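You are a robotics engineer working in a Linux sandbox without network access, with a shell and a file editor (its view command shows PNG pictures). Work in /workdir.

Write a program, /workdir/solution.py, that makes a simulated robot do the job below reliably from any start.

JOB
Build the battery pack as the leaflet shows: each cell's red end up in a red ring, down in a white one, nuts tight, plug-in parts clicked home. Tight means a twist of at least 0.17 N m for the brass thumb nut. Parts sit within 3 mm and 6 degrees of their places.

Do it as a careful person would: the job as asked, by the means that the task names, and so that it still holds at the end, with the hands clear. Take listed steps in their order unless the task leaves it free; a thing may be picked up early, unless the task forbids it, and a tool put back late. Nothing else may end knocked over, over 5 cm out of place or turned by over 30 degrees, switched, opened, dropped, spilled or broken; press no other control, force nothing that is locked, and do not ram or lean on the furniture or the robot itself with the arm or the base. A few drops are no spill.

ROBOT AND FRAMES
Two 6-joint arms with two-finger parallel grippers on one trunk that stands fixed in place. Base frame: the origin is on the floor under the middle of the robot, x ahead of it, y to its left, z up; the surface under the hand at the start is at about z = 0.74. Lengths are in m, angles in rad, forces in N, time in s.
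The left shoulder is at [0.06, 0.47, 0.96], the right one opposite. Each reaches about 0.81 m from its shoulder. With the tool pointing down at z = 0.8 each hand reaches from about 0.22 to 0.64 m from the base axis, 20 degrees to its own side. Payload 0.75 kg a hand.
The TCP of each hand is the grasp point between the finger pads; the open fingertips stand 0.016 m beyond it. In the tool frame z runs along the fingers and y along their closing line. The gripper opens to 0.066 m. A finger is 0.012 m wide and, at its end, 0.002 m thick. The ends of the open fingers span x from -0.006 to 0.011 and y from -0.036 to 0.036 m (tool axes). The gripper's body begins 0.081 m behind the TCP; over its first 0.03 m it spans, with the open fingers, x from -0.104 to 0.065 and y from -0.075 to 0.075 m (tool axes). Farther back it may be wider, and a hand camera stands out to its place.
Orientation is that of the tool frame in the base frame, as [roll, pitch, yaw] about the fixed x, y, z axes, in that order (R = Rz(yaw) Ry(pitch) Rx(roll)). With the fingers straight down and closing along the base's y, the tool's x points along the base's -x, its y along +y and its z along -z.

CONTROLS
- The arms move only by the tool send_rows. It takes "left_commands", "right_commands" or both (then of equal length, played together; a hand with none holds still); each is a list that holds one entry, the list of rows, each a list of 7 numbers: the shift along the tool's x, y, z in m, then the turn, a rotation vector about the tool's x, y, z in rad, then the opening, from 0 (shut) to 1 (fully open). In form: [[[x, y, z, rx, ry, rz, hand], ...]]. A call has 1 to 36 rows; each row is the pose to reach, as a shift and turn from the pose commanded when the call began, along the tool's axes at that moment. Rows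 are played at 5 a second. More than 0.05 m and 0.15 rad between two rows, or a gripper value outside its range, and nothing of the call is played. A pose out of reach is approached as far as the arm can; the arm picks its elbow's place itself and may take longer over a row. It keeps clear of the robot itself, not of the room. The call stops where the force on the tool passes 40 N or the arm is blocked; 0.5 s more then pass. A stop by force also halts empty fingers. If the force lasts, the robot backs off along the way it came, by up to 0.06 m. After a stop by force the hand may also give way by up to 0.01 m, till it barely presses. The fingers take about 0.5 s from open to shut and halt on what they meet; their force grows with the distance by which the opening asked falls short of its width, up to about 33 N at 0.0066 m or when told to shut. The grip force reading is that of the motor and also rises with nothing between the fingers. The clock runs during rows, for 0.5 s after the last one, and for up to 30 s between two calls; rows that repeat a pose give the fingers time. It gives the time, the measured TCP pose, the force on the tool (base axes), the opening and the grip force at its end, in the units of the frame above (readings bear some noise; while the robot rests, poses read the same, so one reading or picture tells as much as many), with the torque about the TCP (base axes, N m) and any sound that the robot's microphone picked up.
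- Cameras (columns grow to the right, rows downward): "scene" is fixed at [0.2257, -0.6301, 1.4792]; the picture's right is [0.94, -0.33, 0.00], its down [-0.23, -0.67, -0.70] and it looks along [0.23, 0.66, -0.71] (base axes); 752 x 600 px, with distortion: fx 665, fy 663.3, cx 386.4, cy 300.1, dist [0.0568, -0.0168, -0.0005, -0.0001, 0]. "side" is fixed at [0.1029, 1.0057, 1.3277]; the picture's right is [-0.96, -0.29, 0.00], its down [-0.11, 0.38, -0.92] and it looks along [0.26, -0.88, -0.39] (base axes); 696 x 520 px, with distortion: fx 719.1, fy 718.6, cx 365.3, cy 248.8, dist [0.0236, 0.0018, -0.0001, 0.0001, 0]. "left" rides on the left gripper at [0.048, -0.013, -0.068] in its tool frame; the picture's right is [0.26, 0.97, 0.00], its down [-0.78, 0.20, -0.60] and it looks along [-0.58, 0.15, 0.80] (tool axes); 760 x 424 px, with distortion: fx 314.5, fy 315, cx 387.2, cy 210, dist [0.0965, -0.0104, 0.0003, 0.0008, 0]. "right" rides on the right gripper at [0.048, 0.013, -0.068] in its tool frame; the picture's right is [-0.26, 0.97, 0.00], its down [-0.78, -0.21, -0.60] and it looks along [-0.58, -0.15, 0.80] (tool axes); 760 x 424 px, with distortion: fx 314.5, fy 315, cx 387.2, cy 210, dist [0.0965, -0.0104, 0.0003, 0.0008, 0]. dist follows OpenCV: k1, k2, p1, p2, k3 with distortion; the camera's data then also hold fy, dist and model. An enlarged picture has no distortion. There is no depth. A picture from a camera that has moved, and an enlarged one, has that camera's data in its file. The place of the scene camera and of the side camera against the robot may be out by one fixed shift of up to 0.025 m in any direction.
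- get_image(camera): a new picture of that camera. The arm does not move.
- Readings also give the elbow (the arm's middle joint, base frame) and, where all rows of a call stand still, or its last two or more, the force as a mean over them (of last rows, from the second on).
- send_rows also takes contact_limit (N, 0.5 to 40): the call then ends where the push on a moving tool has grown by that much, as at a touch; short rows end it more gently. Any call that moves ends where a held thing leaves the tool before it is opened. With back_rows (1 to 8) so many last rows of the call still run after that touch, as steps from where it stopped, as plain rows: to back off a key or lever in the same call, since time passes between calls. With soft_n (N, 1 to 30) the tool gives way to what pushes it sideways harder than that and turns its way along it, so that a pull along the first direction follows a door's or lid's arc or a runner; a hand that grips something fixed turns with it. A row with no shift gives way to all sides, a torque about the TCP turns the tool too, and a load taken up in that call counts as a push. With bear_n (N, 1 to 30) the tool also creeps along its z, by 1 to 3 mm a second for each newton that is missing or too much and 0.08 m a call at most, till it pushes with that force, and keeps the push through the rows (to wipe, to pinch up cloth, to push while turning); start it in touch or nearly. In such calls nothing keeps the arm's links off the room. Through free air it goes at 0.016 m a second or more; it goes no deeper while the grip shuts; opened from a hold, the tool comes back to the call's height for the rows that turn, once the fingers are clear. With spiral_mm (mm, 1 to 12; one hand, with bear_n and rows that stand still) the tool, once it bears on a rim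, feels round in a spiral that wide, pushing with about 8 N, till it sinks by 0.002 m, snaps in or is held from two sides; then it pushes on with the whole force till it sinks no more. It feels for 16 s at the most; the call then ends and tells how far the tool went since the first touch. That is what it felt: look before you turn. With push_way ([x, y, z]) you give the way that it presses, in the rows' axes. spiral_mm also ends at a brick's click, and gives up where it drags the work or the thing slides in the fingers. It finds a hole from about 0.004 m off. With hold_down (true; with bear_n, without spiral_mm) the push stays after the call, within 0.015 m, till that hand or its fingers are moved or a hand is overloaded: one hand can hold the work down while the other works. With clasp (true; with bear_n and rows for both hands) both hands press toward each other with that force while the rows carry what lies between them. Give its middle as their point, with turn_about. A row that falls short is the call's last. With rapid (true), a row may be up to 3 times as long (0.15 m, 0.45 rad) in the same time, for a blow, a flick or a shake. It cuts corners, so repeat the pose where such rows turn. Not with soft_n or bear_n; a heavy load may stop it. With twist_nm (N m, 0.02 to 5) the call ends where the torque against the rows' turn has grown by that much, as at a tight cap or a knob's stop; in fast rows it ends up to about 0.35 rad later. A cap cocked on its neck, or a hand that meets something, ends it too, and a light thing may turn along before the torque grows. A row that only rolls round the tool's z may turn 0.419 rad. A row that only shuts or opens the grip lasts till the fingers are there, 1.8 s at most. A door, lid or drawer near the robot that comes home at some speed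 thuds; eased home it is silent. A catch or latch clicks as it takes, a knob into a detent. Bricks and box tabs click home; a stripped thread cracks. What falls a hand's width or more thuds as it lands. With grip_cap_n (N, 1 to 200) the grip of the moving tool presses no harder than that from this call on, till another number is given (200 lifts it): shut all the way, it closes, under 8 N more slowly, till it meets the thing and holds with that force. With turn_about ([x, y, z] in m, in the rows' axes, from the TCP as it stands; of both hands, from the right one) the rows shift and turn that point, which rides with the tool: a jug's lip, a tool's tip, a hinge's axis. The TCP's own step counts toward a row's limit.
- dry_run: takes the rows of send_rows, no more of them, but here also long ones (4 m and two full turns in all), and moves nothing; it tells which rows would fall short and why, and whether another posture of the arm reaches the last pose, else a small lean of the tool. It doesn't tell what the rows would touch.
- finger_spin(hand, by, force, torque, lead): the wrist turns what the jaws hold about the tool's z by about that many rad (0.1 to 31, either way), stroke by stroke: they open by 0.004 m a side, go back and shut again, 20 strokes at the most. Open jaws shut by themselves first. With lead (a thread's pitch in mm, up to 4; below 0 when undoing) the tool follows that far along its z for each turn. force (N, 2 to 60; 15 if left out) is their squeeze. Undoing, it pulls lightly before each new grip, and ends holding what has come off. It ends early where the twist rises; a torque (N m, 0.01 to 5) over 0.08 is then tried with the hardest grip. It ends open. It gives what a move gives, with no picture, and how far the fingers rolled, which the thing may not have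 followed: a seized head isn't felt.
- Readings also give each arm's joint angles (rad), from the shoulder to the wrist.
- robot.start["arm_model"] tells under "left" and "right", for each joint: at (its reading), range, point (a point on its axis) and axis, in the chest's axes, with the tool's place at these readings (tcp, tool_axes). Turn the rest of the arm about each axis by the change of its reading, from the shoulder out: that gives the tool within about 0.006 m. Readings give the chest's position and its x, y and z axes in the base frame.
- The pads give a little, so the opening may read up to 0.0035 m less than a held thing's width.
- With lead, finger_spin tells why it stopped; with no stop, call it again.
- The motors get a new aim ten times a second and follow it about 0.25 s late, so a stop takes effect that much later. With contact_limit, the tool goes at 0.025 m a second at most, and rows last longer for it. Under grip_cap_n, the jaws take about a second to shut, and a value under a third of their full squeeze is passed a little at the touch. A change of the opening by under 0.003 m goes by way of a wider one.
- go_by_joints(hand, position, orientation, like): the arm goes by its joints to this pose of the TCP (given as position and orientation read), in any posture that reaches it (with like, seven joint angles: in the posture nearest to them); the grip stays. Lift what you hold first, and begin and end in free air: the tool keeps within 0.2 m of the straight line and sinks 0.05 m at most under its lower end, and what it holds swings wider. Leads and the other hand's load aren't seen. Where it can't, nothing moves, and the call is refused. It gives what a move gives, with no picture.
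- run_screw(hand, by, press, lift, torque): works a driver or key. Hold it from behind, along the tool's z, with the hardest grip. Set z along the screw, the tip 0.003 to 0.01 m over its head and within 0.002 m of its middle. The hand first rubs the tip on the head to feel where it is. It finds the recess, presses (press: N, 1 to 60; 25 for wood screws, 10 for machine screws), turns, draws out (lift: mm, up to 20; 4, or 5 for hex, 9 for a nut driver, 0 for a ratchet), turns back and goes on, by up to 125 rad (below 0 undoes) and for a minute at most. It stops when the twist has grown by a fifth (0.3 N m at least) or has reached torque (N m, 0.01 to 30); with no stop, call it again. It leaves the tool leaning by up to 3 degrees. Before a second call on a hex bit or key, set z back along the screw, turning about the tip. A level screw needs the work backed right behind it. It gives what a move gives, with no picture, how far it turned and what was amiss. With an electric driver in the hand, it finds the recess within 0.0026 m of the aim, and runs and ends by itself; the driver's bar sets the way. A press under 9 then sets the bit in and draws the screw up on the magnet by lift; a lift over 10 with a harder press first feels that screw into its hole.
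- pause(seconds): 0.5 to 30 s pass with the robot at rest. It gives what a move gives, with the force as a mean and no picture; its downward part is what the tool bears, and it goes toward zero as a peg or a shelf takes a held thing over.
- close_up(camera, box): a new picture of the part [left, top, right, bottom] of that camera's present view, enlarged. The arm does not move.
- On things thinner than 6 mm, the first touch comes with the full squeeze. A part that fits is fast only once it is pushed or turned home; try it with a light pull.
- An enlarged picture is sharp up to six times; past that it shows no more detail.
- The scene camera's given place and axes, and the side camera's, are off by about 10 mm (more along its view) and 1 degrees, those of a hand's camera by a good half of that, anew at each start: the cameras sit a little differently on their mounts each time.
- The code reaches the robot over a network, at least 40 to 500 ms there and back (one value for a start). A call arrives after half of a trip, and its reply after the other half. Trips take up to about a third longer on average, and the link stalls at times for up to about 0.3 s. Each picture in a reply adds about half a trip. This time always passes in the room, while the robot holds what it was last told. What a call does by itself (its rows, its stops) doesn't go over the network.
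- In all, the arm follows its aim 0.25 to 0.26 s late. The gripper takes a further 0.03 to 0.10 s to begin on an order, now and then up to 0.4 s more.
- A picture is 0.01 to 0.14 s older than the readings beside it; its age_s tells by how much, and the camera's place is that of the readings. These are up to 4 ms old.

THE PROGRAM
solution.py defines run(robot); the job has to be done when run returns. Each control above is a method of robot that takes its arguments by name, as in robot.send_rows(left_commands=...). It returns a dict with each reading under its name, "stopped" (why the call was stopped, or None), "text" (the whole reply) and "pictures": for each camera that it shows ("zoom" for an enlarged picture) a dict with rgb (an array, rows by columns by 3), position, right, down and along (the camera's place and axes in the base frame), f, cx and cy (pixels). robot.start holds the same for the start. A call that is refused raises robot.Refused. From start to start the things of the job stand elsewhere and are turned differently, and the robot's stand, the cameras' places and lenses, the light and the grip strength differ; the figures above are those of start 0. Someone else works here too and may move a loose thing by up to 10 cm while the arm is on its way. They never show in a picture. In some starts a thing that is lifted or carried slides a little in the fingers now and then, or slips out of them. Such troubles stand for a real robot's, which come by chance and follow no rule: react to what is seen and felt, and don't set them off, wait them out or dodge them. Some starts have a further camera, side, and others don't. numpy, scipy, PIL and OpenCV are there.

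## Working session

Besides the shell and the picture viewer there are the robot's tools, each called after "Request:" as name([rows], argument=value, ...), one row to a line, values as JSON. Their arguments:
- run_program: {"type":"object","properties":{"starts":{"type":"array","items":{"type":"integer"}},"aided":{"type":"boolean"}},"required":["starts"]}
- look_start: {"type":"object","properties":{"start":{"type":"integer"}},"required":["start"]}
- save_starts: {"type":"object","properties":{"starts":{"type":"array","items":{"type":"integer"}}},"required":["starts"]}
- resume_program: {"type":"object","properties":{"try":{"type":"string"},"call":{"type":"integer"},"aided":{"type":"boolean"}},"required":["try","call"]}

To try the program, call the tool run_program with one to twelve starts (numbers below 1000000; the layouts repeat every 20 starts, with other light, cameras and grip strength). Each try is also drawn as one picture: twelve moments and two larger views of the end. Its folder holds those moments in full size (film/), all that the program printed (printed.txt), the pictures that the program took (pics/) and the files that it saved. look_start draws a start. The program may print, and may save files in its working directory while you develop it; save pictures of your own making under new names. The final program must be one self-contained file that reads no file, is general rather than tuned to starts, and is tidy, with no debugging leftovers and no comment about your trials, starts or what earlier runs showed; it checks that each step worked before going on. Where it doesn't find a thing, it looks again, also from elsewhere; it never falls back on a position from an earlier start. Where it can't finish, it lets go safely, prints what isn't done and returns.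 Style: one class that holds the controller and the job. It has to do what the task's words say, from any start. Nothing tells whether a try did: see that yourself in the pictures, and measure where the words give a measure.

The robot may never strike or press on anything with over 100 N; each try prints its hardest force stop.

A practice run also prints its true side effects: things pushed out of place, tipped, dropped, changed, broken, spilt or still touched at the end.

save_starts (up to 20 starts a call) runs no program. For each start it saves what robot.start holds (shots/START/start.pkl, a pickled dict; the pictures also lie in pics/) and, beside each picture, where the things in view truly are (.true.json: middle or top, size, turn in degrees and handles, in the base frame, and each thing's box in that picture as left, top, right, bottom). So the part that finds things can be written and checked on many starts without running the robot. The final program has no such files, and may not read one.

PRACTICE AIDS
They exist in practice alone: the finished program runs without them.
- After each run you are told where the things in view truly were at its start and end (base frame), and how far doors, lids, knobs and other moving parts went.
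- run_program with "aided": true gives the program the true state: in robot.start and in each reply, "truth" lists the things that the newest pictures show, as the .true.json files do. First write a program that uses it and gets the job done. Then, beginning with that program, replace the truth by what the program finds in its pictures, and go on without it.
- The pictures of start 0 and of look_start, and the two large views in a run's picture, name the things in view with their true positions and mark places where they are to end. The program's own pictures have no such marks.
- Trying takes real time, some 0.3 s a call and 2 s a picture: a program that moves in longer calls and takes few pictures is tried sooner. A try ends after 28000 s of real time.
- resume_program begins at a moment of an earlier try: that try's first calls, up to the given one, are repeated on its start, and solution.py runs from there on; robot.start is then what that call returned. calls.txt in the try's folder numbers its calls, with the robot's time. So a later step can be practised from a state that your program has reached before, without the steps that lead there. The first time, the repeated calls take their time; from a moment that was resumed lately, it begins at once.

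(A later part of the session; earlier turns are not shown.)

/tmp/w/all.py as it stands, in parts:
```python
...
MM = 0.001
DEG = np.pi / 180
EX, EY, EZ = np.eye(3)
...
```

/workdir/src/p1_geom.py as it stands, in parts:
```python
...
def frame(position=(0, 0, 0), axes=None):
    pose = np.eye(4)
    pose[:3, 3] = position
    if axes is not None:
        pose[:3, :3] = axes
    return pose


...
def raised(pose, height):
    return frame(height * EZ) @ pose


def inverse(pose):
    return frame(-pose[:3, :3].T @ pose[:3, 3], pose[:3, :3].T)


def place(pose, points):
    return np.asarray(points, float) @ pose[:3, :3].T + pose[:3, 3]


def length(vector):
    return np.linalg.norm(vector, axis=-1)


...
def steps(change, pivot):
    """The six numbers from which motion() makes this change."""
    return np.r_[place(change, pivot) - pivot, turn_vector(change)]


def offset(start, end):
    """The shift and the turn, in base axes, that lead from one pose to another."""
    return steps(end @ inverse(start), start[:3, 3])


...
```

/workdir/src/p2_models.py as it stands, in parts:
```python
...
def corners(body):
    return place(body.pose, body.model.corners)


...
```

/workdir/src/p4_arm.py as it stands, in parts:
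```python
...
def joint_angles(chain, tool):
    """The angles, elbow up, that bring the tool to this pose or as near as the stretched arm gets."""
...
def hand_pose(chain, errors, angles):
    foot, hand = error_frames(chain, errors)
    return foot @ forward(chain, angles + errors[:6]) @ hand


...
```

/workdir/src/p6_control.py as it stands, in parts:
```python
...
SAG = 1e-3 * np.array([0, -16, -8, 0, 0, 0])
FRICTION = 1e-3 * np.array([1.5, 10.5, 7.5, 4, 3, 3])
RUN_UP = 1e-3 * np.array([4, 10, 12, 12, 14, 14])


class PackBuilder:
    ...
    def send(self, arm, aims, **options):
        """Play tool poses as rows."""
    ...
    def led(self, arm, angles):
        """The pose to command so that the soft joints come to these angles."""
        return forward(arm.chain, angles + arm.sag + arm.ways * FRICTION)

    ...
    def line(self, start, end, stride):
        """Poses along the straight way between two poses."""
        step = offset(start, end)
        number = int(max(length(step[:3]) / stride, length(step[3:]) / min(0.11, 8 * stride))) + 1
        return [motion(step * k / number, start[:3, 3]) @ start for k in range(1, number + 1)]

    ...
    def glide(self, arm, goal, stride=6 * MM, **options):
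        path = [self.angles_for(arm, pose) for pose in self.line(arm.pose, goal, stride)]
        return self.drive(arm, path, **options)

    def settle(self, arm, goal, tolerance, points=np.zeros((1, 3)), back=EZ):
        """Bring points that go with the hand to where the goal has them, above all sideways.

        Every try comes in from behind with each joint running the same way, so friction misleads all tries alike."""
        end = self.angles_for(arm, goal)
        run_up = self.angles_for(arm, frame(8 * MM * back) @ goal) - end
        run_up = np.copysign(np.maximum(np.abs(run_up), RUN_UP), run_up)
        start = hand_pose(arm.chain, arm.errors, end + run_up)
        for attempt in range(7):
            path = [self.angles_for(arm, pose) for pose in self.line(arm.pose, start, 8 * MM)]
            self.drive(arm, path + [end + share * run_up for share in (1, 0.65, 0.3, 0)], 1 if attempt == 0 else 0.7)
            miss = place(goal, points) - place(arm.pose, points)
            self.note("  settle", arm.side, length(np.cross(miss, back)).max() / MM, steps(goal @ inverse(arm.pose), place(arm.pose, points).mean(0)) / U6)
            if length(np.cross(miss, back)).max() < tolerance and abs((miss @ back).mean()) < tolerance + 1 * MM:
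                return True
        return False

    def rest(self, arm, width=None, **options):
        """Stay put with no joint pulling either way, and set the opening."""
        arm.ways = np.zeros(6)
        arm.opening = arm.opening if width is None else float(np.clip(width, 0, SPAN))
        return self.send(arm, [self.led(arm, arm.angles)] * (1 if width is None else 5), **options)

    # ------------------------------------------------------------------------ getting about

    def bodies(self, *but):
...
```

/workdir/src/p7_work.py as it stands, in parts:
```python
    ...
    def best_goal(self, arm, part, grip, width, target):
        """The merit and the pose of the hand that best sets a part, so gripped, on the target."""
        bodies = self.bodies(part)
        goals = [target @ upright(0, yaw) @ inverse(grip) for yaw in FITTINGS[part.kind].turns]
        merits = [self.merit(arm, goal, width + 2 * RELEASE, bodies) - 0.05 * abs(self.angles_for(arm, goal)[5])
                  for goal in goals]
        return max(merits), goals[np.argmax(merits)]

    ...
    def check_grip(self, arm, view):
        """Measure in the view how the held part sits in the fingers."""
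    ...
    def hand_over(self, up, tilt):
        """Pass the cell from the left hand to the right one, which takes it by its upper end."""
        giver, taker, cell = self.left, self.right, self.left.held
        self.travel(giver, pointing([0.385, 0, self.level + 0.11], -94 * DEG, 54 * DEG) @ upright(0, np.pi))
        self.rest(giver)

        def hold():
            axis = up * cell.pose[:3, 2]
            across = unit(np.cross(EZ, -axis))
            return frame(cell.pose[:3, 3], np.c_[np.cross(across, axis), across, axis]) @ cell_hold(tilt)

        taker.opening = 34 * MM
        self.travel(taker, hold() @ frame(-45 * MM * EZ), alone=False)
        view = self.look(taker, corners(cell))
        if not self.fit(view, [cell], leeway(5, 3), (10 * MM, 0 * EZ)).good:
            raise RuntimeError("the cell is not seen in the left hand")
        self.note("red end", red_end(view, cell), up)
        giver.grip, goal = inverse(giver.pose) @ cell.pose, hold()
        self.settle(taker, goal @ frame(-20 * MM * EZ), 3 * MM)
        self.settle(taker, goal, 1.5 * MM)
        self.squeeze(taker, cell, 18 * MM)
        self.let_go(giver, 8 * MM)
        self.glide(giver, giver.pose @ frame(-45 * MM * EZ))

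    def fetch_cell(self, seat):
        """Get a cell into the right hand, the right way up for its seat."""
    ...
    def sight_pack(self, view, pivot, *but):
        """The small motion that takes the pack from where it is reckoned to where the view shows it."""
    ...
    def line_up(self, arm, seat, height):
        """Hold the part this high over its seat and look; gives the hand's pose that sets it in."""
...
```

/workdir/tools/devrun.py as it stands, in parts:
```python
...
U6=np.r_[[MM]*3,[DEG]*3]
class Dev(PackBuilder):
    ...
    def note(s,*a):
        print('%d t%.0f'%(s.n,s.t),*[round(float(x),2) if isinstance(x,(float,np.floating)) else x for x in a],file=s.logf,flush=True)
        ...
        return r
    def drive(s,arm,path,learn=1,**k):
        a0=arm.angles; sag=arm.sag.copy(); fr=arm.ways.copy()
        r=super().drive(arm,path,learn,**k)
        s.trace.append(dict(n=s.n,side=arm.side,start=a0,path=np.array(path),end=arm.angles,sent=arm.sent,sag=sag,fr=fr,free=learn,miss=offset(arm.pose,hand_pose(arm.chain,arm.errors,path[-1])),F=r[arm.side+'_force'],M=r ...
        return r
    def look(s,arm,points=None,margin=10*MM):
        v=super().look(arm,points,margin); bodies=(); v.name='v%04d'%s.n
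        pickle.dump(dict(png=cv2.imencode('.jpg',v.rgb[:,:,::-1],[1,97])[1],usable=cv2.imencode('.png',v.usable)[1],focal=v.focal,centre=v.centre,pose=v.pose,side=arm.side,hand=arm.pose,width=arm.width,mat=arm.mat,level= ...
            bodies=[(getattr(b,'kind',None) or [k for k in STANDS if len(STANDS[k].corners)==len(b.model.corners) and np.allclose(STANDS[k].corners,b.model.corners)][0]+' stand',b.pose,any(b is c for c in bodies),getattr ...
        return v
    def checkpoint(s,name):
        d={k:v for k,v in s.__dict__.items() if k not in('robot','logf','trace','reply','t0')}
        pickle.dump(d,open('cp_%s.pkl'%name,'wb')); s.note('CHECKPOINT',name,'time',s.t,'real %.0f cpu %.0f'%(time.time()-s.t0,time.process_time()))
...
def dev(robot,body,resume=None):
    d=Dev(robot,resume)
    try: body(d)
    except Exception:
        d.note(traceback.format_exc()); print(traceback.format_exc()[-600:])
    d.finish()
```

```bash
cd /workdir; cat src/p3_vision.py
```

```text
# ---------------------------------------------------------------------------- pictures

def make_view(picture):
    """A picture without distortion, with its camera's pose and lens."""
    rgb = np.ascontiguousarray(picture["rgb"])
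    focal = np.array([picture["f"], picture.get("fy", picture["f"])], float)
    centre = np.array([picture["cx"], picture["cy"]], float) - 0.5
    usable = np.full(rgb.shape[:2], 255, np.uint8)
    if picture.get("dist") is not None:
        lens = np.array([[focal[0], 0, centre[0]], [0, focal[1], centre[1]], [0, 0, 1]])
        maps = cv2.initUndistortRectifyMap(lens, np.array(picture["dist"], float), None, lens,
                                           rgb.shape[1::-1], cv2.CV_32FC1)
        rgb = cv2.remap(rgb, *maps, cv2.INTER_CUBIC, borderMode=cv2.BORDER_REPLICATE)
        usable = cv2.remap(usable, *maps, cv2.INTER_NEAREST)
    colour = cv2.GaussianBlur(rgb.astype(np.float32) @ OPPONENT.T, (0, 0), 0.8)
    return Record(rgb=rgb, colour=colour, usable=usable, focal=focal, centre=centre,
                  pose=frame(picture["position"], squared([picture["right"], picture["down"], picture["along"]])))


def project(view, points):
    local = place(inverse(view.pose), points)
    return local[..., :2] / np.maximum(local[..., 2:], 1e-4) * view.focal + view.centre


def rays(view, pixels):
    """Directions through the pixels, of unit depth."""
    flat = (np.asarray(pixels, float) - view.centre) / view.focal
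    return np.concatenate([flat, np.ones_like(flat[..., :1])], axis=-1) @ view.pose[:3, :3].T


def on_level(view, pixels, height):
    way = rays(view, pixels)
    return view.pose[:3, 3] + way * ((height - view.pose[2, 3]) / way[..., 2:])


def in_sight(view, pixels, margin=2):
    rows, columns = view.usable.shape
    x, y = np.round(np.clip(pixels, -1e4, 1e4)).astype(int).T
    inside = (x >= margin) & (y >= margin) & (x < columns - margin) & (y < rows - margin)
    return inside & (view.usable[y.clip(0, rows - 1), x.clip(0, columns - 1)] > 0)


def sample(image, pixels):
    """Bilinear samples of an image at pixels of shape (rows, columns, 2)."""
    pixels = np.asarray(pixels, np.float32)
    return cv2.remap(image, pixels[..., 0], pixels[..., 1], cv2.INTER_LINEAR, borderMode=cv2.BORDER_REPLICATE)


# ---------------------------------------------------------------------------- what a camera should see

def crossing(shape, origin, ways):
    """Where rays enter and leave the upright prism over a shape."""
    x, y, half_x, half_y, corner = shape
    start, flat = origin[:2] - (x, y), ways[:, :2]
    if corner >= max(half_x, half_y):
        square, along = np.maximum((flat * flat).sum(1), 1e-18), flat @ start
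        root = along * along - square * (start @ start - corner * corner)
        span = np.sqrt(np.maximum(root, 0))
        return np.where(root > 0, (-along - span) / square, np.inf), (-along + span) / square
    flat = np.where(np.abs(flat) < 1e-12, 1e-12, flat)
    low, high = (-start - (half_x, half_y)) / flat, (-start + (half_x, half_y)) / flat
    return np.minimum(low, high).max(1), np.maximum(low, high).min(1)


def cast(view, pixels, bodies):
    """Depth and paint of the nearest surface behind each pixel; the paint is odd for an upright wall."""
    world_ways = rays(view, pixels)
    depth, paint = np.full(len(pixels), np.inf), np.full(len(pixels), 2 * PAINTS.index("mat"))
    for body in bodies:
        origin = place(inverse(body.pose), view.pose[:3, 3])
        ways = world_ways @ body.pose[:3, :3]
        near = np.flatnonzero(length(np.cross(unit(ways), origin)) < body.model.radius)
        if not len(near):
            continue
        ways = ways[near]
        rise = np.where(np.abs(ways[:, 2]) < 1e-12, 1e-12, ways[:, 2])
        for piece in body.model.solids:
            low, high = (piece.bottom - origin[2]) / rise, (piece.top - origin[2]) / rise
            face, floor = np.minimum(low, high), np.maximum(low, high)
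            enter, leave = crossing(piece.shape, origin, ways)
            enter, leave = np.maximum(enter, face), np.minimum(leave, floor)
            for hole in piece.holes:
                into, out = crossing(hole, origin, ways)
                enter = np.where((into <= enter) & (enter < out), out, enter)
            hit = (enter < leave) & (enter > 0) & (enter < depth[near])
            depth[near[hit]] = enter[hit]
            paint[near[hit]] = 2 * PAINTS.index(piece.paint) + (enter > face + 1e-9)[hit] * (abs(body.pose[2, 2]) > 0.7)
    return depth, paint


def contours(model, eye):
    """Points and directions of a model's rims and of its outline as seen from the eye."""
    points, ways = [model.points], [model.ways]
    for piece in model.solids:
        if not len(piece.levels):
            continue
        x, y, half_x, half_y, corner = piece.shape
        hubs = np.array([(1, 1), (1, -1), (-1, 1), (-1, -1)]) * (half_x - corner, half_y - corner) + (x, y)
        middle = np.array([x, y]) - eye[:2]
        reach = length(hubs - eye[:2])
        spread = np.arcsin(np.minimum(corner / np.maximum(reach, 1e-9), 1))
        heading = np.angle(((hubs - eye[:2]) @ (1, 1j)) * np.conj(middle @ (1, 1j)))
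        for side in (1, -1):
            k = np.argmax(side * heading + spread)
            spot = eye[:2] @ (1, 1j) + reach[k] * np.cos(spread[k]) * np.exp(
                1j * (np.angle(middle @ (1, 1j)) + heading[k] + side * spread[k]))
            points.append(np.c_[np.tile([spot.real, spot.imag], (len(piece.levels), 1)), piece.levels])
            ways.append(np.tile(EZ, (len(piece.levels), 1)))
    return np.concatenate(points), np.concatenate(ways)


def expected_edges(view, bodies, others):
    """The edges of the bodies that the view should show, with the change of colour across each."""
    points, ways = [], []
    for body in bodies:
        own_points, own_ways = contours(body.model, place(inverse(body.pose), view.pose[:3, 3]))
        points.append(place(body.pose, own_points))
        ways.append(own_ways @ body.pose[:3, :3].T)
    points, ways = np.concatenate(points), np.concatenate(ways)
    pixels, depth = project(view, points), (points - view.pose[:3, 3]) @ view.pose[:3, 2]
    index = np.flatnonzero(in_sight(view, pixels) & (depth > 0.02))
    points, pixels, depth = points[index], pixels[index], depth[index]
    normals = unit(project(view, points + 1e-4 * ways[index]) - pixels)[:, ::-1] * (1, -1)
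    offsets = np.array([-1.6, -0.25, 0.25, 1.6])
    probes = (pixels + offsets[:, None, None] * normals).reshape(-1, 2)
    hits, paints = (a.reshape(4, -1) for a in cast(view, probes, list(bodies) + list(others)))
    change = PAINT_COLOURS[paints[3]] - PAINT_COLOURS[paints[0]]
    keep = ((paints[0] == paints[1]) & (paints[2] == paints[3]) & (length(change) > 20)
            & (hits[1:3].max(0) > depth - 1.5 * MM) & (hits[1:3].min(0) > depth - 4 * MM))
    outward = np.isinf(hits[3]) * 1 - np.isinf(hits[0])
    inner = PAINT_COLOURS[np.where(outward > 0, paints[0], paints[3])]
    return chosen(Record(points=points, pixels=pixels, normals=normals, change=change, outward=outward, inner=inner,
                         index=index), keep)


def chosen(edges, keep):
    return Record(**{key: values[keep] for key, values in vars(edges).items()})


def unlikeness(colours, paints):
    """How far colours are from paints that may be lit more or less."""
    shade = ((colours * paints).sum(-1) / (paints * paints).sum(-1)).clip(0.35, 1.7)
    return length(colours - shade[..., None] * paints) / (shade * length(paints) + 25)


def find_edges(view, edges, reach):
    """How far along its normal each expected edge lies in the picture, and how plain it is.

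    An edge counts if the colour changes as expected or, on an outline, from the part's paint to any other."""
    offsets = np.arange(-reach - 3.5, reach + 3.6, 0.5)
    line = edges.pixels[:, None] + offsets[:, None] * edges.normals[:, None]
    aside = edges.normals[:, None, ::-1] * (1, -1)
    profile = sum(sample(view.colour, line + k * aside) for k in (-1.2, 0, 1.2)) / 3
    slope = profile[:, 7:-3] - profile[:, 3:-7]
    offsets, size, steepness = offsets[5:-5], length(edges.change), length(slope)
    along = np.einsum("nsc,nc->ns", slope, edges.change / size[:, None])
    unlike = unlikeness(profile, edges.inner[:, None])
    before, after = unlike[:, :-10], unlike[:, 10:]
    outline = (edges.outward[:, None] * (after - before) / 0.2).clip(0, 1) * (np.minimum(before, after) < 0.3)
    score = np.maximum(along - 0.5 * np.sqrt(np.maximum(steepness ** 2 - along ** 2, 0)), 0.8 * outline * steepness)
    peak = np.zeros(score.shape, bool)
    peak[:, 1:-1] = (steepness[:, 1:-1] >= steepness[:, :-2]) & (steepness[:, 1:-1] > steepness[:, 2:])
    merit = np.minimum(score, 0.5 * size[:, None]) * np.exp(-0.5 * (offsets / reach) ** 2) * peak
    best, row = merit[:, 1:-1].argmax(1) + 1, np.arange(len(size))
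    before, at, after = (steepness[row, best + k] for k in (-1, 0, 1))
    shift = offsets[best] + 0.25 * (before - after) / np.minimum(before - 2 * at + after, -1e-6)
    plain = np.clip((score[row, best] - 3 - 0.04 * size) / (5 + 0.08 * size), 0, 1) * peak[row, best]
    return np.where(plain > 0, shift, 0), plain * in_sight(view, edges.pixels + shift[:, None] * edges.normals)


def pixel_rates(view, points, normals, pivot):
    """How fast the points move along the normals in the picture for each number of a motion."""
    local = place(inverse(view.pose), points)
    scaled = normals * view.focal / local[:, 2:]
    rate = np.c_[scaled, -(scaled * local[:, :2]).sum(1) / local[:, 2]] @ view.pose[:3, :3].T
    return np.c_[rate, np.cross(points - pivot, rate)]


def shifted(bodies, change):
    return [Record(model=body.model, pose=change @ body.pose) for body in bodies]


def slope_field(view, shrink, reach, paint):
    """The slopes, across and down a shrunken picture, of its colour and of its unlikeness to a paint."""
    small = cv2.resize(view.colour, None, fx=1 / shrink, fy=1 / shrink, interpolation=cv2.INTER_AREA)
    small = np.dstack([small, np.float32(unlikeness(small, paint).clip(0.15, 0.55))])
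    slopes = np.dstack([cv2.Sobel(small, -1, 1, 0), cv2.Sobel(small, -1, 0, 1)]) / 4
    return np.pad(slopes, [(reach + 2, reach + 2)] * 2 + [(0, 0)])


def best_shift(edges, reach, slopes, shrink, paint):
    """The shift of the picture, up to reach pixels, that lays most expected edges on real ones."""
    size = length(edges.change)[:, None]
    ways = np.zeros((len(size), 4, 2))
    ways[:, :3, 0] = edges.change / size / (10 + 0.2 * size)
    ways[:, 3, 1] = 4 * edges.outward * (unlikeness(edges.inner, paint) < 0.05)
    weights = np.concatenate([ways * edges.normals[:, k, None, None] for k in (0, 1)], axis=1).astype(np.float32)
    origins = np.round((edges.pixels + 0.5) / shrink - 0.5).astype(int) + 1
    every, width = max(1, len(weights) // 250), 2 * reach + 1
    votes = np.zeros((width, width), np.float32)
    for (x, y), weight in zip(origins[::every], weights[::every]):
        both = slopes[y:y + width, x:x + width] @ weight
        votes += np.clip(np.maximum(both[..., 0], both[..., 1] - 0.1), -0.3, 1)
    y, x = np.unravel_index(votes.argmax(), votes.shape)
    return np.array([x - reach, y - reach]) * shrink, votes.max() / (len(weights[::every]) + 10)


def search(view, bodies, others, pivot, doubt):
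    """A rough motion that brings the bodies onto their picture; doubt is a distance and a rotation vector."""
    eye = view.pose[:3, 3]
    scale = view.focal[0] / max((pivot - eye) @ view.pose[:3, 2], 0.03)
    shrink = int(np.clip(round(0.9 * MM * scale), 2, 6))
    reach = int(np.clip(doubt[0] * scale / shrink, 3, 45))
    paint = OPPONENT @ COLOURS[bodies[0].model.solids[0].paint]
    slopes = slope_field(view, shrink, reach, paint)
    radius = max(length(body.pose[:3, 3] - pivot) + body.model.radius for body in bodies)
    turns = int(min(length(doubt[1]) * radius / (3 * MM) + 0.5, 4))
    depths = int(min(doubt[0] * radius / length(pivot - eye) / (3 * MM) + 0.5, 2))
    best, change = (-np.inf, None), np.eye(4)
    for share in np.arange(-turns, turns + 1) / (turns + 0.5):
        for depth in np.arange(-depths, depths + 1) * doubt[0] / (depths + 0.5):
            trial = motion(np.r_[depth * unit(pivot - eye), share * doubt[1]], pivot)
            edges = expected_edges(view, shifted(bodies, trial), others)
            if len(edges.points) >= 12:
                shift, score = best_shift(edges, reach, slopes, shrink, paint)
                if score > best[0]:
                    middle = edges.pixels.mean(0)
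                    before, after = unit(rays(view, [middle, middle + shift]))
                    way = (after - before) * length(edges.points.mean(0) - eye)
                    best, change = (score, None), frame(way) @ trial
    return change


def align(view, bodies, others, pivot, spread, doubt=None):
    """Fit the bodies, as one rigid group, to a picture.

    spread is the covariance of the motion (about the pivot) that is thought possible. The result holds
    the motion, its covariance, the information that the picture alone gives and the share of edges met."""
    change = np.eye(4) if doubt is None else search(view, bodies, others, pivot, doubt)
    belief = np.linalg.inv(spread)
    scale = view.focal[0] / max((pivot - view.pose[:3, 3]) @ view.pose[:3, 2], 0.03)
    wide = float(np.clip(2.5 * MM * scale, 4, 16))
    result = Record(change=change, spread=spread, information=np.zeros((6, 6)), share=0.0, count=0)
    for reach in (wide, wide, 0.7 * wide, 0.7 * wide, 0.5 * wide, max(2.5, 0.25 * wide), 2.5):
        edges = expected_edges(view, shifted(bodies, change), others)
        if len(edges.points) < 12:
            return Record(change=change, spread=spread, information=np.zeros((6, 6)), share=0.0, count=0)
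        shift, plain = find_edges(view, edges, round(reach))
        centre = place(change, pivot)
        rates, so_far = pixel_rates(view, edges.points, edges.normals, centre), steps(change, pivot)
        trust = 1 / (0.25 * (1 + plain.sum() / 25))
        weights, step = plain, np.zeros(6)
        for _ in range(6):
            weights = plain / (1 + ((rates @ step - shift) / (0.3 * reach)) ** 2) ** 2 if step.any() else \
                plain / (1 + (shift / reach) ** 2)
            information = trust * rates.T @ (rates * weights[:, None])
            step = np.linalg.solve(information + belief, trust * rates.T @ (weights * shift) - belief @ so_far)
        change = motion(step, centre) @ change
        met = plain * (np.abs(rates @ step - shift) < max(1.0, 0.3 * MM * scale))
        result = Record(change=change, spread=np.linalg.inv(information + belief), information=information,
                        share=met.mean(), count=met.sum())
    return result
```

```bash
cd /workdir; cat src/p5_find.py; cat tools/lib.py tools/show.py tools/tr.py
```

```text
# ---------------------------------------------------------------------------- finding things

BLACK = OPPONENT @ COLOURS["black"]


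def finger_edges(view, pose, width, sides=(1, -1)):
    """The fingers' outlines as a view should show them, for a hand at this pose."""
    points, ways, insides = [], [], []
    for side in sides:
        for *corners, number in FINGER_EDGES:
            start, end, inside = place(pose, on_finger(corners, side, width))
            points.append(start + np.outer(np.arange(1, number + 1) / (number + 1), end - start))
            ways.append(np.tile(unit(end - start), (number, 1)))
            insides.append(np.tile(inside, (number, 1)))
    points, ways, insides = (np.concatenate(listed) for listed in (points, ways, insides))
    pixels = project(view, points)
    normals = unit(project(view, points + 1e-4 * ways) - pixels)[:, ::-1] * (1, -1)
    normals *= np.sign(((pixels - project(view, insides)) * normals).sum(1))[:, None]
    return chosen(Record(points=points, pixels=pixels, normals=normals, outward=np.zeros(len(points)),
                         change=np.tile([90.0, 10, 10], (len(points), 1)), inner=np.tile(BLACK, (len(points), 1))),
                  in_sight(view, pixels))


def fit_fingers(view, width):
    """Where a view posed in the hand's frame shows the hand, and the share of the fingers' edges met."""
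    slopes, rates, shifts, tips = slope_field(view, 2, 30, BLACK), [], [], np.zeros(3)
    for side in (1, -1):
        edges = finger_edges(view, np.eye(4), width, [side])
        edges = chosen(edges, edges.points[:, 2] > -21 * MM)
        for way, shift in zip(np.eye(2), best_shift(edges, 30, slopes, 2, BLACK)[0]):
            rates.append(pixel_rates(view, edges.points, np.tile(way, (len(edges.points), 1)), tips)[:, :3])
            shifts.append(np.full(len(edges.points), shift))
    pose = frame(np.linalg.lstsq(np.concatenate(rates), np.concatenate(shifts), rcond=None)[0])
    belief = np.linalg.inv(leeway(6, 0.4))
    for reach in (16, 12, 8, 6, 4, 3, 2, 2):
        edges = finger_edges(view, pose, width)
        shift, plain = find_edges(view, edges, reach)
        rates, weights = pixel_rates(view, edges.points, edges.normals, pose[:3, 3]), plain
        for _ in range(6):
            step = np.linalg.solve(rates.T @ (rates * weights[:, None]) + belief,
                                   rates.T @ (weights * shift) - belief @ steps(pose, tips))
            weights = plain / (1 + (3 * (rates @ step - shift) / reach) ** 2)
        pose = motion(step, pose[:3, 3]) @ pose
    return pose, (weights > 0.4).mean()


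def hide_fingers(view, pose, width):
    """Mark as unusable what the fingers of a hand at this pose cover."""
    margin = max(1, int(view.focal[0] / 60))
    for points in (FINGER, KNUCKLE):
        for side in (1, -1):
            pixels = project(view, place(pose, on_finger(points, side, width)))
            outline = cv2.convexHull(np.clip(pixels, -3e4, 3e4).astype(np.int32))
            cv2.fillConvexPoly(view.usable, outline, 0)
            cv2.polylines(view.usable, [outline], True, 0, margin)


def colours_at(view, points):
    """The colours that the view shows at those of the points that it covers."""
    pixels = project(view, points)
    pixels = pixels[in_sight(view, pixels)]
    return sample(view.rgb, pixels[None])[0].astype(float) if len(pixels) else np.zeros((0, 3))


def circle(diameter, x, y, z):
    flat = rim(disc(diameter, x, y), 1.5 * MM)[0]
    return np.c_[flat, np.full(len(flat), z * MM)]


def redness(colours):
    return (colours[:, 0] - colours[:, 1]) / np.maximum(colours[:, 0] + colours[:, 1], 1)


def red_end(view, cell):
    """Which end of a cell (1 or -1 along its z) is red, by the end that faces the camera; 0 if that is unclear."""
    facing = unit(view.pose[:3, 3] - cell.pose[:3, 3]) @ cell.pose[:3, 2]
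    colours = colours_at(view, place(cell.pose, circle(10, 0, 0, 32 * np.sign(facing))))
    if abs(facing) < 0.45 or len(colours) < 10:
        return 0
    red = np.median(redness(colours))
    return int(np.sign(facing)) * (1 if red > 0.33 else -1 if -0.1 < red < 0.22 else 0)


def from_above(view, height):
    """The view redrawn at a pixel a millimetre on a level, its usable part and the place of its corner."""
    size = 700
    corner = on_level(view, view.centre * (1, 0.6), height) - size / 2 * MM * (EX + EY)
    points = corner + MM * np.dstack([*np.meshgrid(np.arange(size), np.arange(size)), np.zeros((size, size))])
    pixels = project(view, points)
    usable = in_sight(view, pixels.reshape(-1, 2)).reshape(size, size)
    return sample(view.rgb, np.clip(pixels, -1e4, 1e4)), usable & (length(points - view.pose[:3, 3]) < 0.6), corner


def holder_guess(view, level):
    """The pose, but for a half turn, at which the view is most like the holder's eight rings."""
    rgb, usable, corner = from_above(view, level + RING_LEVEL * MM)
    light, radius = np.log(rgb[..., 0].astype(np.float32) + 10), np.hypot(*np.mgrid[-17:18, -17:18])
    inner, ring, outer = (cv2.filter2D(light, -1, band / band.sum()) for band in
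                          (np.float32((radius >= low) & (radius < high)) for low, high in ((5, 9), (10.3, 12.7), (13.7, 16))))
    rings = cv2.dilate(np.clip(np.minimum(ring - inner, ring - outer), 0, 0.4) * usable, np.ones((3, 3)))
    rings, best = np.pad(rings, 50), (0, None)
    for yaw in np.arange(0, 180, 3) * DEG:
        corners = np.round(50 + np.array(POCKETS) @ turn(yaw * EZ)[:2, :2].T).astype(int)
        votes = sum(rings[y:y + len(light), x:x + len(light)] for x, y in corners)
        y, x = np.unravel_index(votes.argmax(), votes.shape)
        if votes.max() > best[0]:
            best = votes.max(), upright(corner + MM * np.array([x, y, -RING_LEVEL]), yaw)
    return best[1]


def read_holder(view, pose):
    """The holder as the view shows it at this pose: turned as its yellow plug tells, with its rings' colours."""
    def yellowness(trial):
        colours = colours_at(view, place(trial, circle(6, -62, -40, 18)))
        return np.median((colours[:, 1] - colours[:, 2]) / (colours[:, 1] + colours[:, 2] + 1)) if len(colours) else 0

    pose = max(pose, pose @ upright(0, np.pi), key=yellowness)
    rings = [colours_at(view, place(pose, circle(23, *pocket, RING_LEVEL))) for pocket in POCKETS]
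    if yellowness(pose) < 0.25 or min(len(colours) for colours in rings) < 15:
        return None
    paints = ["red" if np.median(redness(colours)) > 0.22 else "white" for colours in rings]
    return Record(kind="holder", pose=pose, paints=paints, model=holder_model(paints))


# What gives a part away: hues (degrees), least saturation and brightness, the patch's height above the
# mat and its sides (mm).
LOOKS = {
    "cell": ((160, 196), 0.42, 60, 10, (65, 18)),
    "grid": (None, 0, 135, 18, (164, 59)),
    "plate": ((8, 28), 0.6, 90, 3, (52, 44)),
    "cover": ((210, 235), 0.5, 50, 18, (164, 59)),
    "nut": ((36, 58), 0.63, 80, 8, (26, 24)),
    "board": ((345, 370), 0.55, 60, 13, (45, 30)),
    "fuse": ((197, 220), 0.55, 80, 18, (19, 9)),
    "probe": ((105, 155), 0.4, 50, 38, (20, 13)),
}


def sightings(view, kind, level, mat):
    """Rough poses of the patches that have this kind of part's colour and size and lie on the mat."""
    hues, least_saturation, least_value, height, sides = LOOKS[kind]
    rgb, usable, corner = from_above(view, level + height * MM)
    rgb = cv2.GaussianBlur(rgb, (0, 0), 0.8) * np.float32(np.divide(COLOURS["mat"], mat))
    hue, saturation, value = cv2.split(cv2.cvtColor(rgb, cv2.COLOR_RGB2HSV))
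    on_mat = (np.abs(hue - 34) < 9) & (np.abs(saturation - 0.45) < 0.14)
    match = saturation < 0.25 if hues is None else (hue - hues[0]) % 360 < hues[1] - hues[0]
    match = np.uint8(match & (saturation > least_saturation) & (value > least_value) & usable)
    match = cv2.morphologyEx(match, cv2.MORPH_OPEN, np.ones((2, 2)))
    match = cv2.morphologyEx(match, cv2.MORPH_CLOSE, np.ones((7, 7)))
    poses, border = [], cv2.dilate(np.uint8(~usable), np.ones((5, 5)), borderValue=1)
    for outline in cv2.findContours(match, cv2.RETR_EXTERNAL, cv2.CHAIN_APPROX_SIMPLE)[0]:
        middle, size, angle = cv2.minAreaRect(outline)
        if not all(0.65 * side - 2 < seen < 1.25 * side + 9 for seen, side in zip(sorted(size)[::-1], sides)):
            continue
        if border[outline[:, 0, 1], outline[:, 0, 0]].any() and (max(size) < 0.96 * sides[0] or min(size) < 0.85 * sides[1]):
            continue
        around = np.zeros_like(match)
        cv2.polylines(around, [np.int32(cv2.boxPoints((middle, np.add(size, 24), angle)))], True, 1, 5)
        if on_mat[(around > 0) & usable].sum() > 0.3 * usable[around > 0].sum():
            yaw = (angle + 90 * (size[1] > size[0]) + 90 * (kind == "plate")) * DEG
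            pose = upright(corner + MM * np.r_[middle, REST[kind] - height], yaw)
            poses.append(pose @ frame(axes=turn(np.pi / 2 * EY)) if kind == "cell" else pose)
    return poses
import pickle,json,glob,sys,time,os
PARTS=sorted(glob.glob('/workdir/src/p[0-9]*.py'))
exec(compile(''.join(open(f).read()+'\n' for f in PARTS),'all','exec'))
np.set_printoptions(precision=2,suppress=True,linewidth=200)
def rd(r,h): return frame(r[h+'_position'],Rotation.from_euler('xyz',r[h+'_orientation']).as_matrix())
def overlay(v,bodies,others=(),sc=1,reach=3):
    e=expected_edges(v,bodies,others); im=cv2.resize(v.rgb[:,:,::-1].copy(),None,fx=sc,fy=sc,interpolation=cv2.INTER_CUBIC)
    if len(e.points):
        s,w=find_edges(v,e,reach)
        for p,a,b in zip(e.pixels,s,w):
            cv2.circle(im,tuple((((p+.5)*sc-.5)*16).astype(int)),12,(0,255,0) if b>0 and abs(a)<1 else (0,255,255) if b>0 else (255,0,255),-1,cv2.LINE_AA,4)
    return im
def mont(ims,cols,out='/workdir/v/m.png',sc=1):
    h=max(i.shape[0] for i in ims); w=max(i.shape[1] for i in ims); rows=-(-len(ims)//cols)
    M=np.zeros((rows*h,cols*w,3),np.uint8)
    for k,i in enumerate(ims): M[k//cols*h:k//cols*h+i.shape[0],k%cols*w:k%cols*w+i.shape[1]]=i
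    cv2.imwrite(out,cv2.resize(M,None,fx=sc,fy=sc,interpolation=cv2.INTER_AREA))
U6=np.r_[[MM]*3,[DEG]*3]
def loadv(f):
    d=pickle.load(open(f,'rb')); rgb=np.ascontiguousarray(cv2.imdecode(d['png'],1)[:,:,::-1])
    v=Record(**d); v.rgb=rgb; v.usable=cv2.imdecode(d['usable'],0); v.colour=cv2.GaussianBlur(rgb.astype(np.float32)@OPPONENT.T,(0,0),0.8)
    v.bodies=[Record(kind=k,pose=p,aim=a,model=holder_model(pt) if k=='holder' else STANDS[k[:-6]] if k.endswith('stand') else MODELS[k]) for k,p,a,pt in d['bodies']]
    return v
def label(im,t):
    im=np.ascontiguousarray(im); cv2.putText(im,t,(5,22),0,0.7,(0,255,255),2); return im
def plot(series,out='/workdir/v/m.png',w=1400,h=150):
    ims=[]
    for name,*ys in series:
        im=np.full((h,w,3),255,np.uint8); lo=min(np.min(y) for y in ys); hi=max(np.max(y) for y in ys)+1e-9
        f=lambda y:np.c_[60+np.arange(len(y))*(w-70)/len(y),h-8-(np.array(y)-lo)/(hi-lo)*(h-16)].astype(np.int32)
        if lo<0<hi: cv2.line(im,(60,f([0])[0,1]),(w,f([0])[0,1]),(200,200,200))
        for y,c in zip(ys,[(200,0,0),(0,0,220),(0,150,0),(0,0,0)]):
            cv2.polylines(im,[f(y)],False,c,1,cv2.LINE_AA)
            for p in f(y): cv2.circle(im,tuple(map(int,p)),2,c,-1)
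        for t,yy in(('%.1f'%hi,14),(name,h//2),('%.1f'%lo,h-4)): cv2.putText(im,t,(2,yy),0,.45,(0,0,0))
        im[-1]=0; ims.append(im)
    cv2.imwrite(out,np.vstack(ims))
exec(open('/workdir/tools/lib.py').read())
# show.py run cols scale v1 v2:kind ...
run=glob.glob('/workdir/runs/%s*'%sys.argv[1])[0]; ims=[]
for a in sys.argv[4:]:
    n,_,kind=a.partition(':')
    v=loadv('%s/v%04d.pkl'%(run,int(n)))
    if kind:
        bs=[b for b in v.bodies if b.kind in kind.split(',')]; im=overlay(v,bs,[b for b in v.bodies if not any(b is c for c in bs)])
    else: im=v.rgb[:,:,::-1].copy()
    ims.append(label(im,n))
mont(ims,int(sys.argv[2]),sc=float(sys.argv[3]))
exec(open('/workdir/tools/lib.py').read())
np.set_printoptions(precision=0,suppress=True,linewidth=200,formatter={'float':lambda x:'%4.0f'%x})
run=glob.glob('/workdir/runs/%s*'%sys.argv[1])[0]
T=pickle.load(open(run+'/trace.pkl','rb')); cp=pickle.load(open(run+'/cp_end.pkl','rb')); prev={}
for t in T:
    ch=cp[t['side']].chain; c=joint_angles(ch,t['sent']); p=prev.get(t['side'],c); prev[t['side']]=c
    if int(sys.argv[2])<=t['n']<=int(sys.argv[3]):
        print(t['n'],t['side'][0],'want',(t['path'][-1]-t['start'])*1e3,'dcmd',(c-p)*1e3,'got',(t['end']-t['start'])*1e3,'lead',(c-t['end'])*1e3)
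```

View /workdir/start0/pics/000_scene.png

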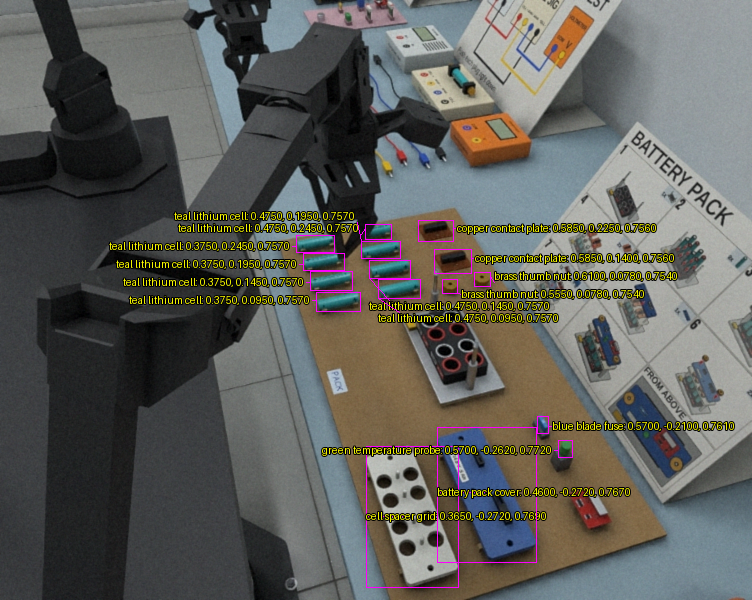

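```bash
cd /workdir; sed -n '/def drive/,/def line/p;/def settle/,/def rest/p' runs/011_start12/src/p6_control.py; tail -60 runs/011_start12/log.txt | cut -c1-200
```

```text
    def drive(self, arm, path, free=True, **options):
        """Take the arm through these angles; what a move in free air falls short by is added to the next."""
        aims, last = [], arm.angles
        for angles in path:
            moves = np.abs(angles - last) > SLIGHT
            arm.ways, last = np.where(moves, np.sign(angles - last), arm.ways), np.where(moves, angles, last)
            aims.append(self.led(arm, angles))
        reply = self.send(arm, aims + aims[-1:], **options)
        if free and not reply["stopped"]:
            arm.sag = (arm.sag + path[-1] - arm.angles).clip(SAG - 0.03, SAG + 0.03)
        return reply

    def line(self, start, end, stride):
    def settle(self, arm, goal, tolerance, points=np.zeros((1, 3))):
        """Bring points that go with the hand to where the goal has them, above all sideways."""
        def misses(pose):
            miss = place(goal, points) - place(pose, points)
            return np.r_[miss[:, :2].ravel() / len(points) ** 0.5, miss[:, 2].mean() / 3, offset(pose, goal)[3:] * 0.03]

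        for tries_left in range(9, -1, -1):
            miss, swing = place(goal, points) - place(arm.pose, points), length(offset(arm.pose, goal)[3:])
            drop = -miss[:, 2].mean()
            self.note("  settle", arm.side, length(miss[:, :2]).max() / MM, steps(goal @ inverse(arm.pose), place(arm.pose, points).mean(0)) / U6)
            if length(miss[:, :2]).max() < tolerance and abs(drop) < tolerance + 1 * MM and swing < 30 * tolerance:
                return True
            if not tries_left:
                return False
            if length(miss).max() > 4 * MM or swing > 1.5 * DEG:
                self.glide(arm, raised(goal, np.clip(0.1 * drop, 0, 3 * MM)))
                continue
            now = misses(arm.pose)
            rates = np.array([now - misses(hand_pose(arm.chain, arm.errors, arm.angles + nudge))
                              for nudge in np.diag(NIMBLE)]).T
            step = np.linalg.solve(rates.T @ rates + (0.2 * MM) ** 2 * np.eye(6), rates.T @ now)
            self.drive(arm, [arm.angles + 0.85 * step * NIMBLE])

    def rest(self, arm, width=None, **options):
44 t95 seen board [ 573.8 -327.2  759.7] -1 [np.float64(0.28), np.float64(0.64)]
44 t95 fit v0044 probe 0.69 71 [ 0.  -1.8 -0.2 -0.  -0.  -0. ] [1.1 0.6 1.  0.5 0.5 8. ]
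44 t95 seen probe [ 574.3 -258.8  747.9] -115 [np.float64(0.69)]
59 t118 fit v0059 cover 0.47 125 [-0.3 -0.9  0.3 -0.2 -0.   0.2] [0.3 0.5 0.8 0.4 0.5 0.2]
59 t118 fit v0059 cover 0.96 267 [-0.4 -0.9  0.3 -0.1 -0.1  0.2] [0.2 0.4 0.8 0.3 0.5 0.2]
59 t118 seen cover [ 464.7 -269.4  756.5] 0 [np.float64(0.47), np.float64(0.96)]
121 t215 fit v0121 grid 0.94 449 [-1.1 -1.3  0.3 -0.  -0.1 -0.3] [0.4 0.2 0.6 0.4 0.4 0.3]
121 t215 seen grid [ 369.7 -270.2  756.5] -180 [np.float64(0.94)]
121 t215 CHECKPOINT prepared time 215.3 real 260 cpu 29
121 t215 SEAT cell [-43.   17.   42.8] -1.0
121 t215 tilt 30.0
123 t219 fit v0123 cell 0.66 92 [-0.7 -0.4  1.1 -0.   0.2  0.1] [0.2 0.  0.3 0.7 0.4 0.1]
123 t219 red end [ 1.  0. -0.]
125 t222 fit v0125 cell 0.72 93 [ 0.4 -0.1 -0.5 -0.   0.5  0.1] [0.1 0.  0.3 0.7 0.5 0.1]
125 t222   settle left 0.14 [ -0.    0.1 -20.    0.6   0.2   0.4]
126 t224   settle left 0.73 [-0.7 -0.2 -2.8 -0.2 -0.3 -0.1]
126 t224   settle left 0.73 [ -0.7  -0.2 -22.8  -0.2  -0.3  -0.1]
127 t226   settle left 0.26 [-0.3 -0.1 -2.   0.1  0.3 -0.1]
128 t228 gripped cell 16.9
133 t242 fit v0133 cell 0.57 51 [ 0.9  0.8  1.1  0.3 -0.2 -0.2] [0.1 0.8 0.2 0.4 1.7 2.4]
133 t242 red end 1 -1
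133 t242   settle right 27.76 [ 2.1 27.7  0.2  1.4 -0.9  0.1]
134 t244   settle right 0.56 [ 0.1  0.5  0.4 -0.1  0.  -0. ]
134 t244   settle right 18.73 [ 1.7 18.7 -7.9 -0.1  0.  -0. ]
135 t246   settle right 1.09 [ 0.7 -0.9 -0.8  0.   0.2 -0.2]
136 t248 gripped cell 16.9
141 t262 fit v0141 cell 0.79 88 [ 1.3 -0.3 -0.6  0.5 -0.3  0. ] [0.2 0.1 0.2 0.1 0.2 1.5]
141 t262 grip [11.7  0.1 14.9] [28.3  0.  49.8]
141 t262 pack v0141 0.78 10 [ 0.2 -0.  -0.   0.1  0.1 -0. ] [0.5 0.7 1.5 0.3 0.3 0.3]
141 t262   settle right 1.43 [-1.4 -0.3 -7.9 -0.3  0.2  0.2]
142 t264   settle right 1.69 [-1.7 -0.  -1.4 -0.  -0.  -0. ]
142 t264   settle right 1.69 [ -1.7  -0.  -39.4  -0.   -0.   -0. ]
143 t267   settle right 4.31 [ 3.7  2.1 -0.5  0.1 -0.4  0.2]
144 t268   settle right 0.89 [ 0.2 -0.9 -0.5  0.  -0.   0.2]
145 t268 fit v0145 cell 0.85 94 [ 0.3  0.1 -0.2 -0.1  0.2  0. ] [0.2 0.1 0.1 0.1 0.2 1.5]
145 t268 grip [11.6  0.1 15.1] [28.5  0.  49.7]
145 t268 pack v0145 0.92 81 [ 0.3  0.3  0.3 -0.3  0.2  0.1] [0.1 0.1 0.2 0.1 0.1 0.1]
145 t268   settle right 1.33 [ 1.2 -0.6 -7.5 -0.1 -0.2  0.2]
146 t270   settle right 3.7 [-3.  -2.1 -5.4 -0.5  0.7 -0.3]
147 t272   settle right 0.81 [-0.2  0.8  1.4  0.2  0.  -0.2]
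148 t273   settle right 1.04 [ 0.8  0.7  1.9  0.1 -0.4  0.3]
149 t274   settle right 1.12 [ 1.   0.6  2.   0.2 -0.3 -0.1]
150 t275   settle right 0.58 [ 0.4  0.4  1.7  0.3  0.  -0.1]
151 t277   settle right 1.12 [ 0.9 -0.7  1.6  0.1 -0.1 -0.1]
152 t278   settle right 0.8 [ 0.8 -0.1  1.7  0.2 -0.2 -0.1]
153 t279   settle right 0.44 [-0.4 -0.2  0.5  0.  -0.2  0.2]
154 t281 in 16.0 [ -0.6   0.7 -20.   -0.2   0.    0.2] [3.9, 5.3, 3.1]
154 t281 Traceback (most recent call last):
  File "<string>", line 47, in dev
  File "solution.py", line 7, in body
    d.fill(s)
    ~~~~~~^^^
  File "all.py", line 1376, in fill
    self.insert(arm, seat)
    ~~~~~~~~~~~^^^^^^^^^^^
  File "all.py", line 1346, in insert
    raise RuntimeError("stuck")
RuntimeError: stuck

154 t281 CHECKPOINT end time 280.9 real 336 cpu 31
```

```bash
cd /workdir; python3 - <<'E'
import re
p='src/p6_control.py'; s=open(p).read()
s=s.replace('''RUN_UP = 1e-3 * np.array([4, 10, 12, 12, 14, 14])
''','''SLIGHT = 1e-3 * np.array([0.8, 2.5, 5, 5, 8, 8])
NIMBLE = 1e-3 * np.array([20, 8, 6, 12, 15, 30])
''')
a=s.index('    def drive('); b=s.index('    def line(')
s=s[:a]+'''    def drive(self, arm, path, free=True, **options):
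        """Take the arm through these angles; a move in free air tells how far the next command has to lead."""
        aims, start, last = [], arm.angles, arm.angles
        for angles in path:
            moves = np.abs(angles - last) > SLIGHT
            arm.ways, last = np.where(moves, np.sign(angles - last), arm.ways), np.where(moves, angles, last)
            aims.append(self.led(arm, angles))
        reply = self.send(arm, aims + aims[-1:], **options)
        if free and not reply["stopped"]:
            lead, moved = joint_angles(arm.chain, arm.sent) - arm.angles, arm.angles - start
            running = np.where(last != start, arm.ways, np.sign(moved))
            arm.ways = np.where(np.abs(moved) > 1.5e-3, running, ((lead - arm.sag) / FRICTION).clip(-1, 1))
            arm.sag = (lead - arm.ways * FRICTION).clip(SAG - 0.03, SAG + 0.03)
        return reply

'''+s[b:]
a=s.index('    def settle('); b=s.index('    def rest(')
s=s[:a]+'''    def settle(self, arm, goal, tolerance, points=np.zeros((1, 3)), back=EZ):
        """Bring points that go with the hand to where the goal has them, above all across the way back."""
        def misses(pose):
            miss = place(goal, points) - place(pose, points)
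            return np.r_[np.cross(miss, back).ravel() / len(points) ** 0.5, (miss @ back).mean() / 3,
                         offset(pose, goal)[3:] * 0.03]

        for tries_left in range(8, -1, -1):
            miss, swing = place(goal, points) - place(arm.pose, points), length(offset(arm.pose, goal)[3:])
            aside, drop = length(np.cross(miss, back)).max(), -(miss @ back).mean()
            self.note("  settle", arm.side, aside / MM, steps(goal @ inverse(arm.pose), place(arm.pose, points).mean(0)) / U6)
            if aside < tolerance and abs(drop) < tolerance + 1 * MM and swing < 0.6 * DEG + 20 * tolerance:
                return True
            if not tries_left:
                return False
            if length(miss).max() > 4 * MM or swing > 1.5 * DEG:
                self.glide(arm, frame(np.clip(0.1 * drop, 0, 3 * MM) * back) @ goal)
                continue
            now = misses(arm.pose)
            rates = np.array([now - misses(hand_pose(arm.chain, arm.errors, arm.angles + nudge))
                              for nudge in np.diag(NIMBLE)]).T
            step = np.linalg.solve(rates.T @ rates + (0.2 * MM) ** 2 * np.eye(6), rates.T @ now)
            self.drive(arm, [arm.angles + 0.75 * step * NIMBLE])

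'''+s[b:]
open(p,'w').write(s)
p='src/p7_work.py'; s=open(p).read()
s=s.replace('learn=0','free=False')
s=s.replace('''        self.settle(taker, goal @ frame(-20 * MM * EZ), 3 * MM)
        self.settle(taker, goal, 1.5 * MM)''','''        self.settle(taker, goal @ frame(-20 * MM * EZ), 3 * MM, back=-goal[:3, 2])
        self.settle(taker, goal, 1.5 * MM, back=-goal[:3, 2])''')
open(p,'w').write(s)
p='tools/devrun.py'; s=open(p).read()
s=s.replace('learn=1,**k','free=True,**k').replace('path,learn,**k','path,free,**k').replace('free=learn','free=free')
open(p,'w').write(s)
E
cat > solution.py <<'E'
exec(open('/workdir/tools/devrun.py').read())
def body(d):
    L,R=d.left,d.right
    seat=d.seats[0]; arm=d.fetch_cell(seat)
    d.checkpoint('held')
    part, fitting = arm.held, FITTINGS[seat.kind]
    target=d.target(seat)
    goal=d.line_up(arm,seat,80*MM)
    points = place(arm.grip, fitting.points * (1, 1, -np.sign(target[2, 2])))
    d.settle(arm, raised(goal, 70 * MM), 2.5 * MM, points)
    d.settle(arm, raised(goal, fitting.entry + 10 * MM), 1.5 * MM, points)
    near = place(goal, points)
    view = d.look(arm, np.r_[corners(part), near + 30 * MM * EX, near - 30 * MM * EX, near + 30 * MM * EY, near - 30 * MM * EY], 4 * MM)
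    d.check_grip(arm, view)
    target = d.best_goal(arm, part, arm.grip, arm.held_width, d.target(seat))[1] @ arm.grip
    goal = d.sight_pack(view, target[:3, 3]) @ target @ inverse(arm.grip)
    points = place(arm.grip, fitting.points * (1, 1, -np.sign(target[2, 2])))
    for off in [(0,0),(1,0),(-1,0),(0,1),(0,-1),(2,0),(-2,0),(0,2),(0,-2),(3,0),(0,-3)]:
        g=frame(MM*np.r_[off,0])@goal
        d.note('OFF',off)
        d.settle(arm, raised(g, fitting.entry + 2.5 * MM), 0.5 * MM, points)
        for h in (-1,-5):
            d.glide(arm, raised(g, fitting.entry+h*MM), 3 * MM, free=False)
            d.note("in", h, -steps(raised(goal,fitting.entry) @ inverse(arm.pose), place(arm.pose, points).mean(0)) / U6, d.reply[arm.side + "_force"])
        d.glide(arm, raised(g, fitting.entry+14*MM), 5 * MM)
def run(robot): dev(robot,body,'/workdir/runs/011_start12/cp_*.pkl')
E
```

```text
(no output)
```

Request:
resume_program(try="011_start12", call=121)

```text
start 12: the program ran to its end; ended at 418 s after 129 calls; force stops 0; side effects: pack cell is still touched; picture: runs/014_start12/film.png
truly, at the start (base frame, m): teal lithium cell middle [0.375, 0.245, 0.757], turned 90.0 degrees; teal lithium cell middle [0.375, 0.195, 0.757], turned 90.0 degrees; teal lithium cell middle [0.375, 0.145, 0.757], turned 90.0 degrees; teal lithium cell middle [0.375, 0.095, 0.757], turned 90.0 degrees; teal lithium cell middle [0.475, 0.245, 0.757], turned 90.0 degrees; teal lithium cell middle [0.475, 0.195, 0.757], turned 90.0 degrees; teal lithium cell middle [0.475, 0.145, 0.757], turned 90.0 degrees; teal lithium cell middle [0.475, 0.095, 0.757], turned 90.0 degrees; cell spacer grid middle [0.365, -0.272, 0.769], turned -90.0 degrees;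 copper contact plate middle [0.585, 0.225, 0.756], turned -90.0 degrees; copper contact plate middle [0.585, 0.14, 0.756], turned -90.0 degrees; battery pack cover middle [0.46, -0.272, 0.767], turned -90.0 degrees; brass thumb nut middle [0.555, 0.078, 0.754], turned 90.0 degrees; brass thumb nut middle [0.61, 0.078, 0.754], turned 90.0 degrees; green temperature probe middle [0.57, -0.262, 0.772], turned -90.0 degrees; blue blade fuse middle [0.57, -0.21, 0.761], turned -90.0 degrees
truly, at the end (base frame, m): teal lithium cell middle [0.375, 0.245, 0.757], turned 90.0 degrees; teal lithium cell middle [0.375, 0.195, 0.757], turned 90.0 degrees; teal lithium cell middle [0.375, 0.145, 0.757], turned 90.0 degrees; teal lithium cell middle [0.522, -0.009, 0.829], turned 136.0 degrees; teal lithium cell middle [0.475, 0.245, 0.757], turned 90.0 degrees; teal lithium cell middle [0.475, 0.195, 0.757], turned 90.0 degrees; teal lithium cell middle [0.475, 0.145, 0.757], turned 90.0 degrees; teal lithium cell middle [0.475, 0.095, 0.757], turned 90.0 degrees; cell spacer grid middle [0.365, -0.272, 0.769], turned -90.0 degrees; copper contact plate middle [0.585, 0.225, 0.756], turned -90.0 degrees; copper contact plate middle [0.585, 0.14, 0.756], turned -90.0 degrees; battery pack cover middle [0.46, -0.272, 0.767], turned -90.0 degrees; brass thumb nut middle [0.555, 0.078, 0.754], turned 90.0 degrees; brass thumb nut middle [0.61, 0.078, 0.754], turned 90.0 degrees; green temperature probe middle [0.57, -0.262, 0.772], turned -90.0 degrees; blue blade fuse middle [0.57, -0.21, 0.761], turned -90.0 degrees
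```

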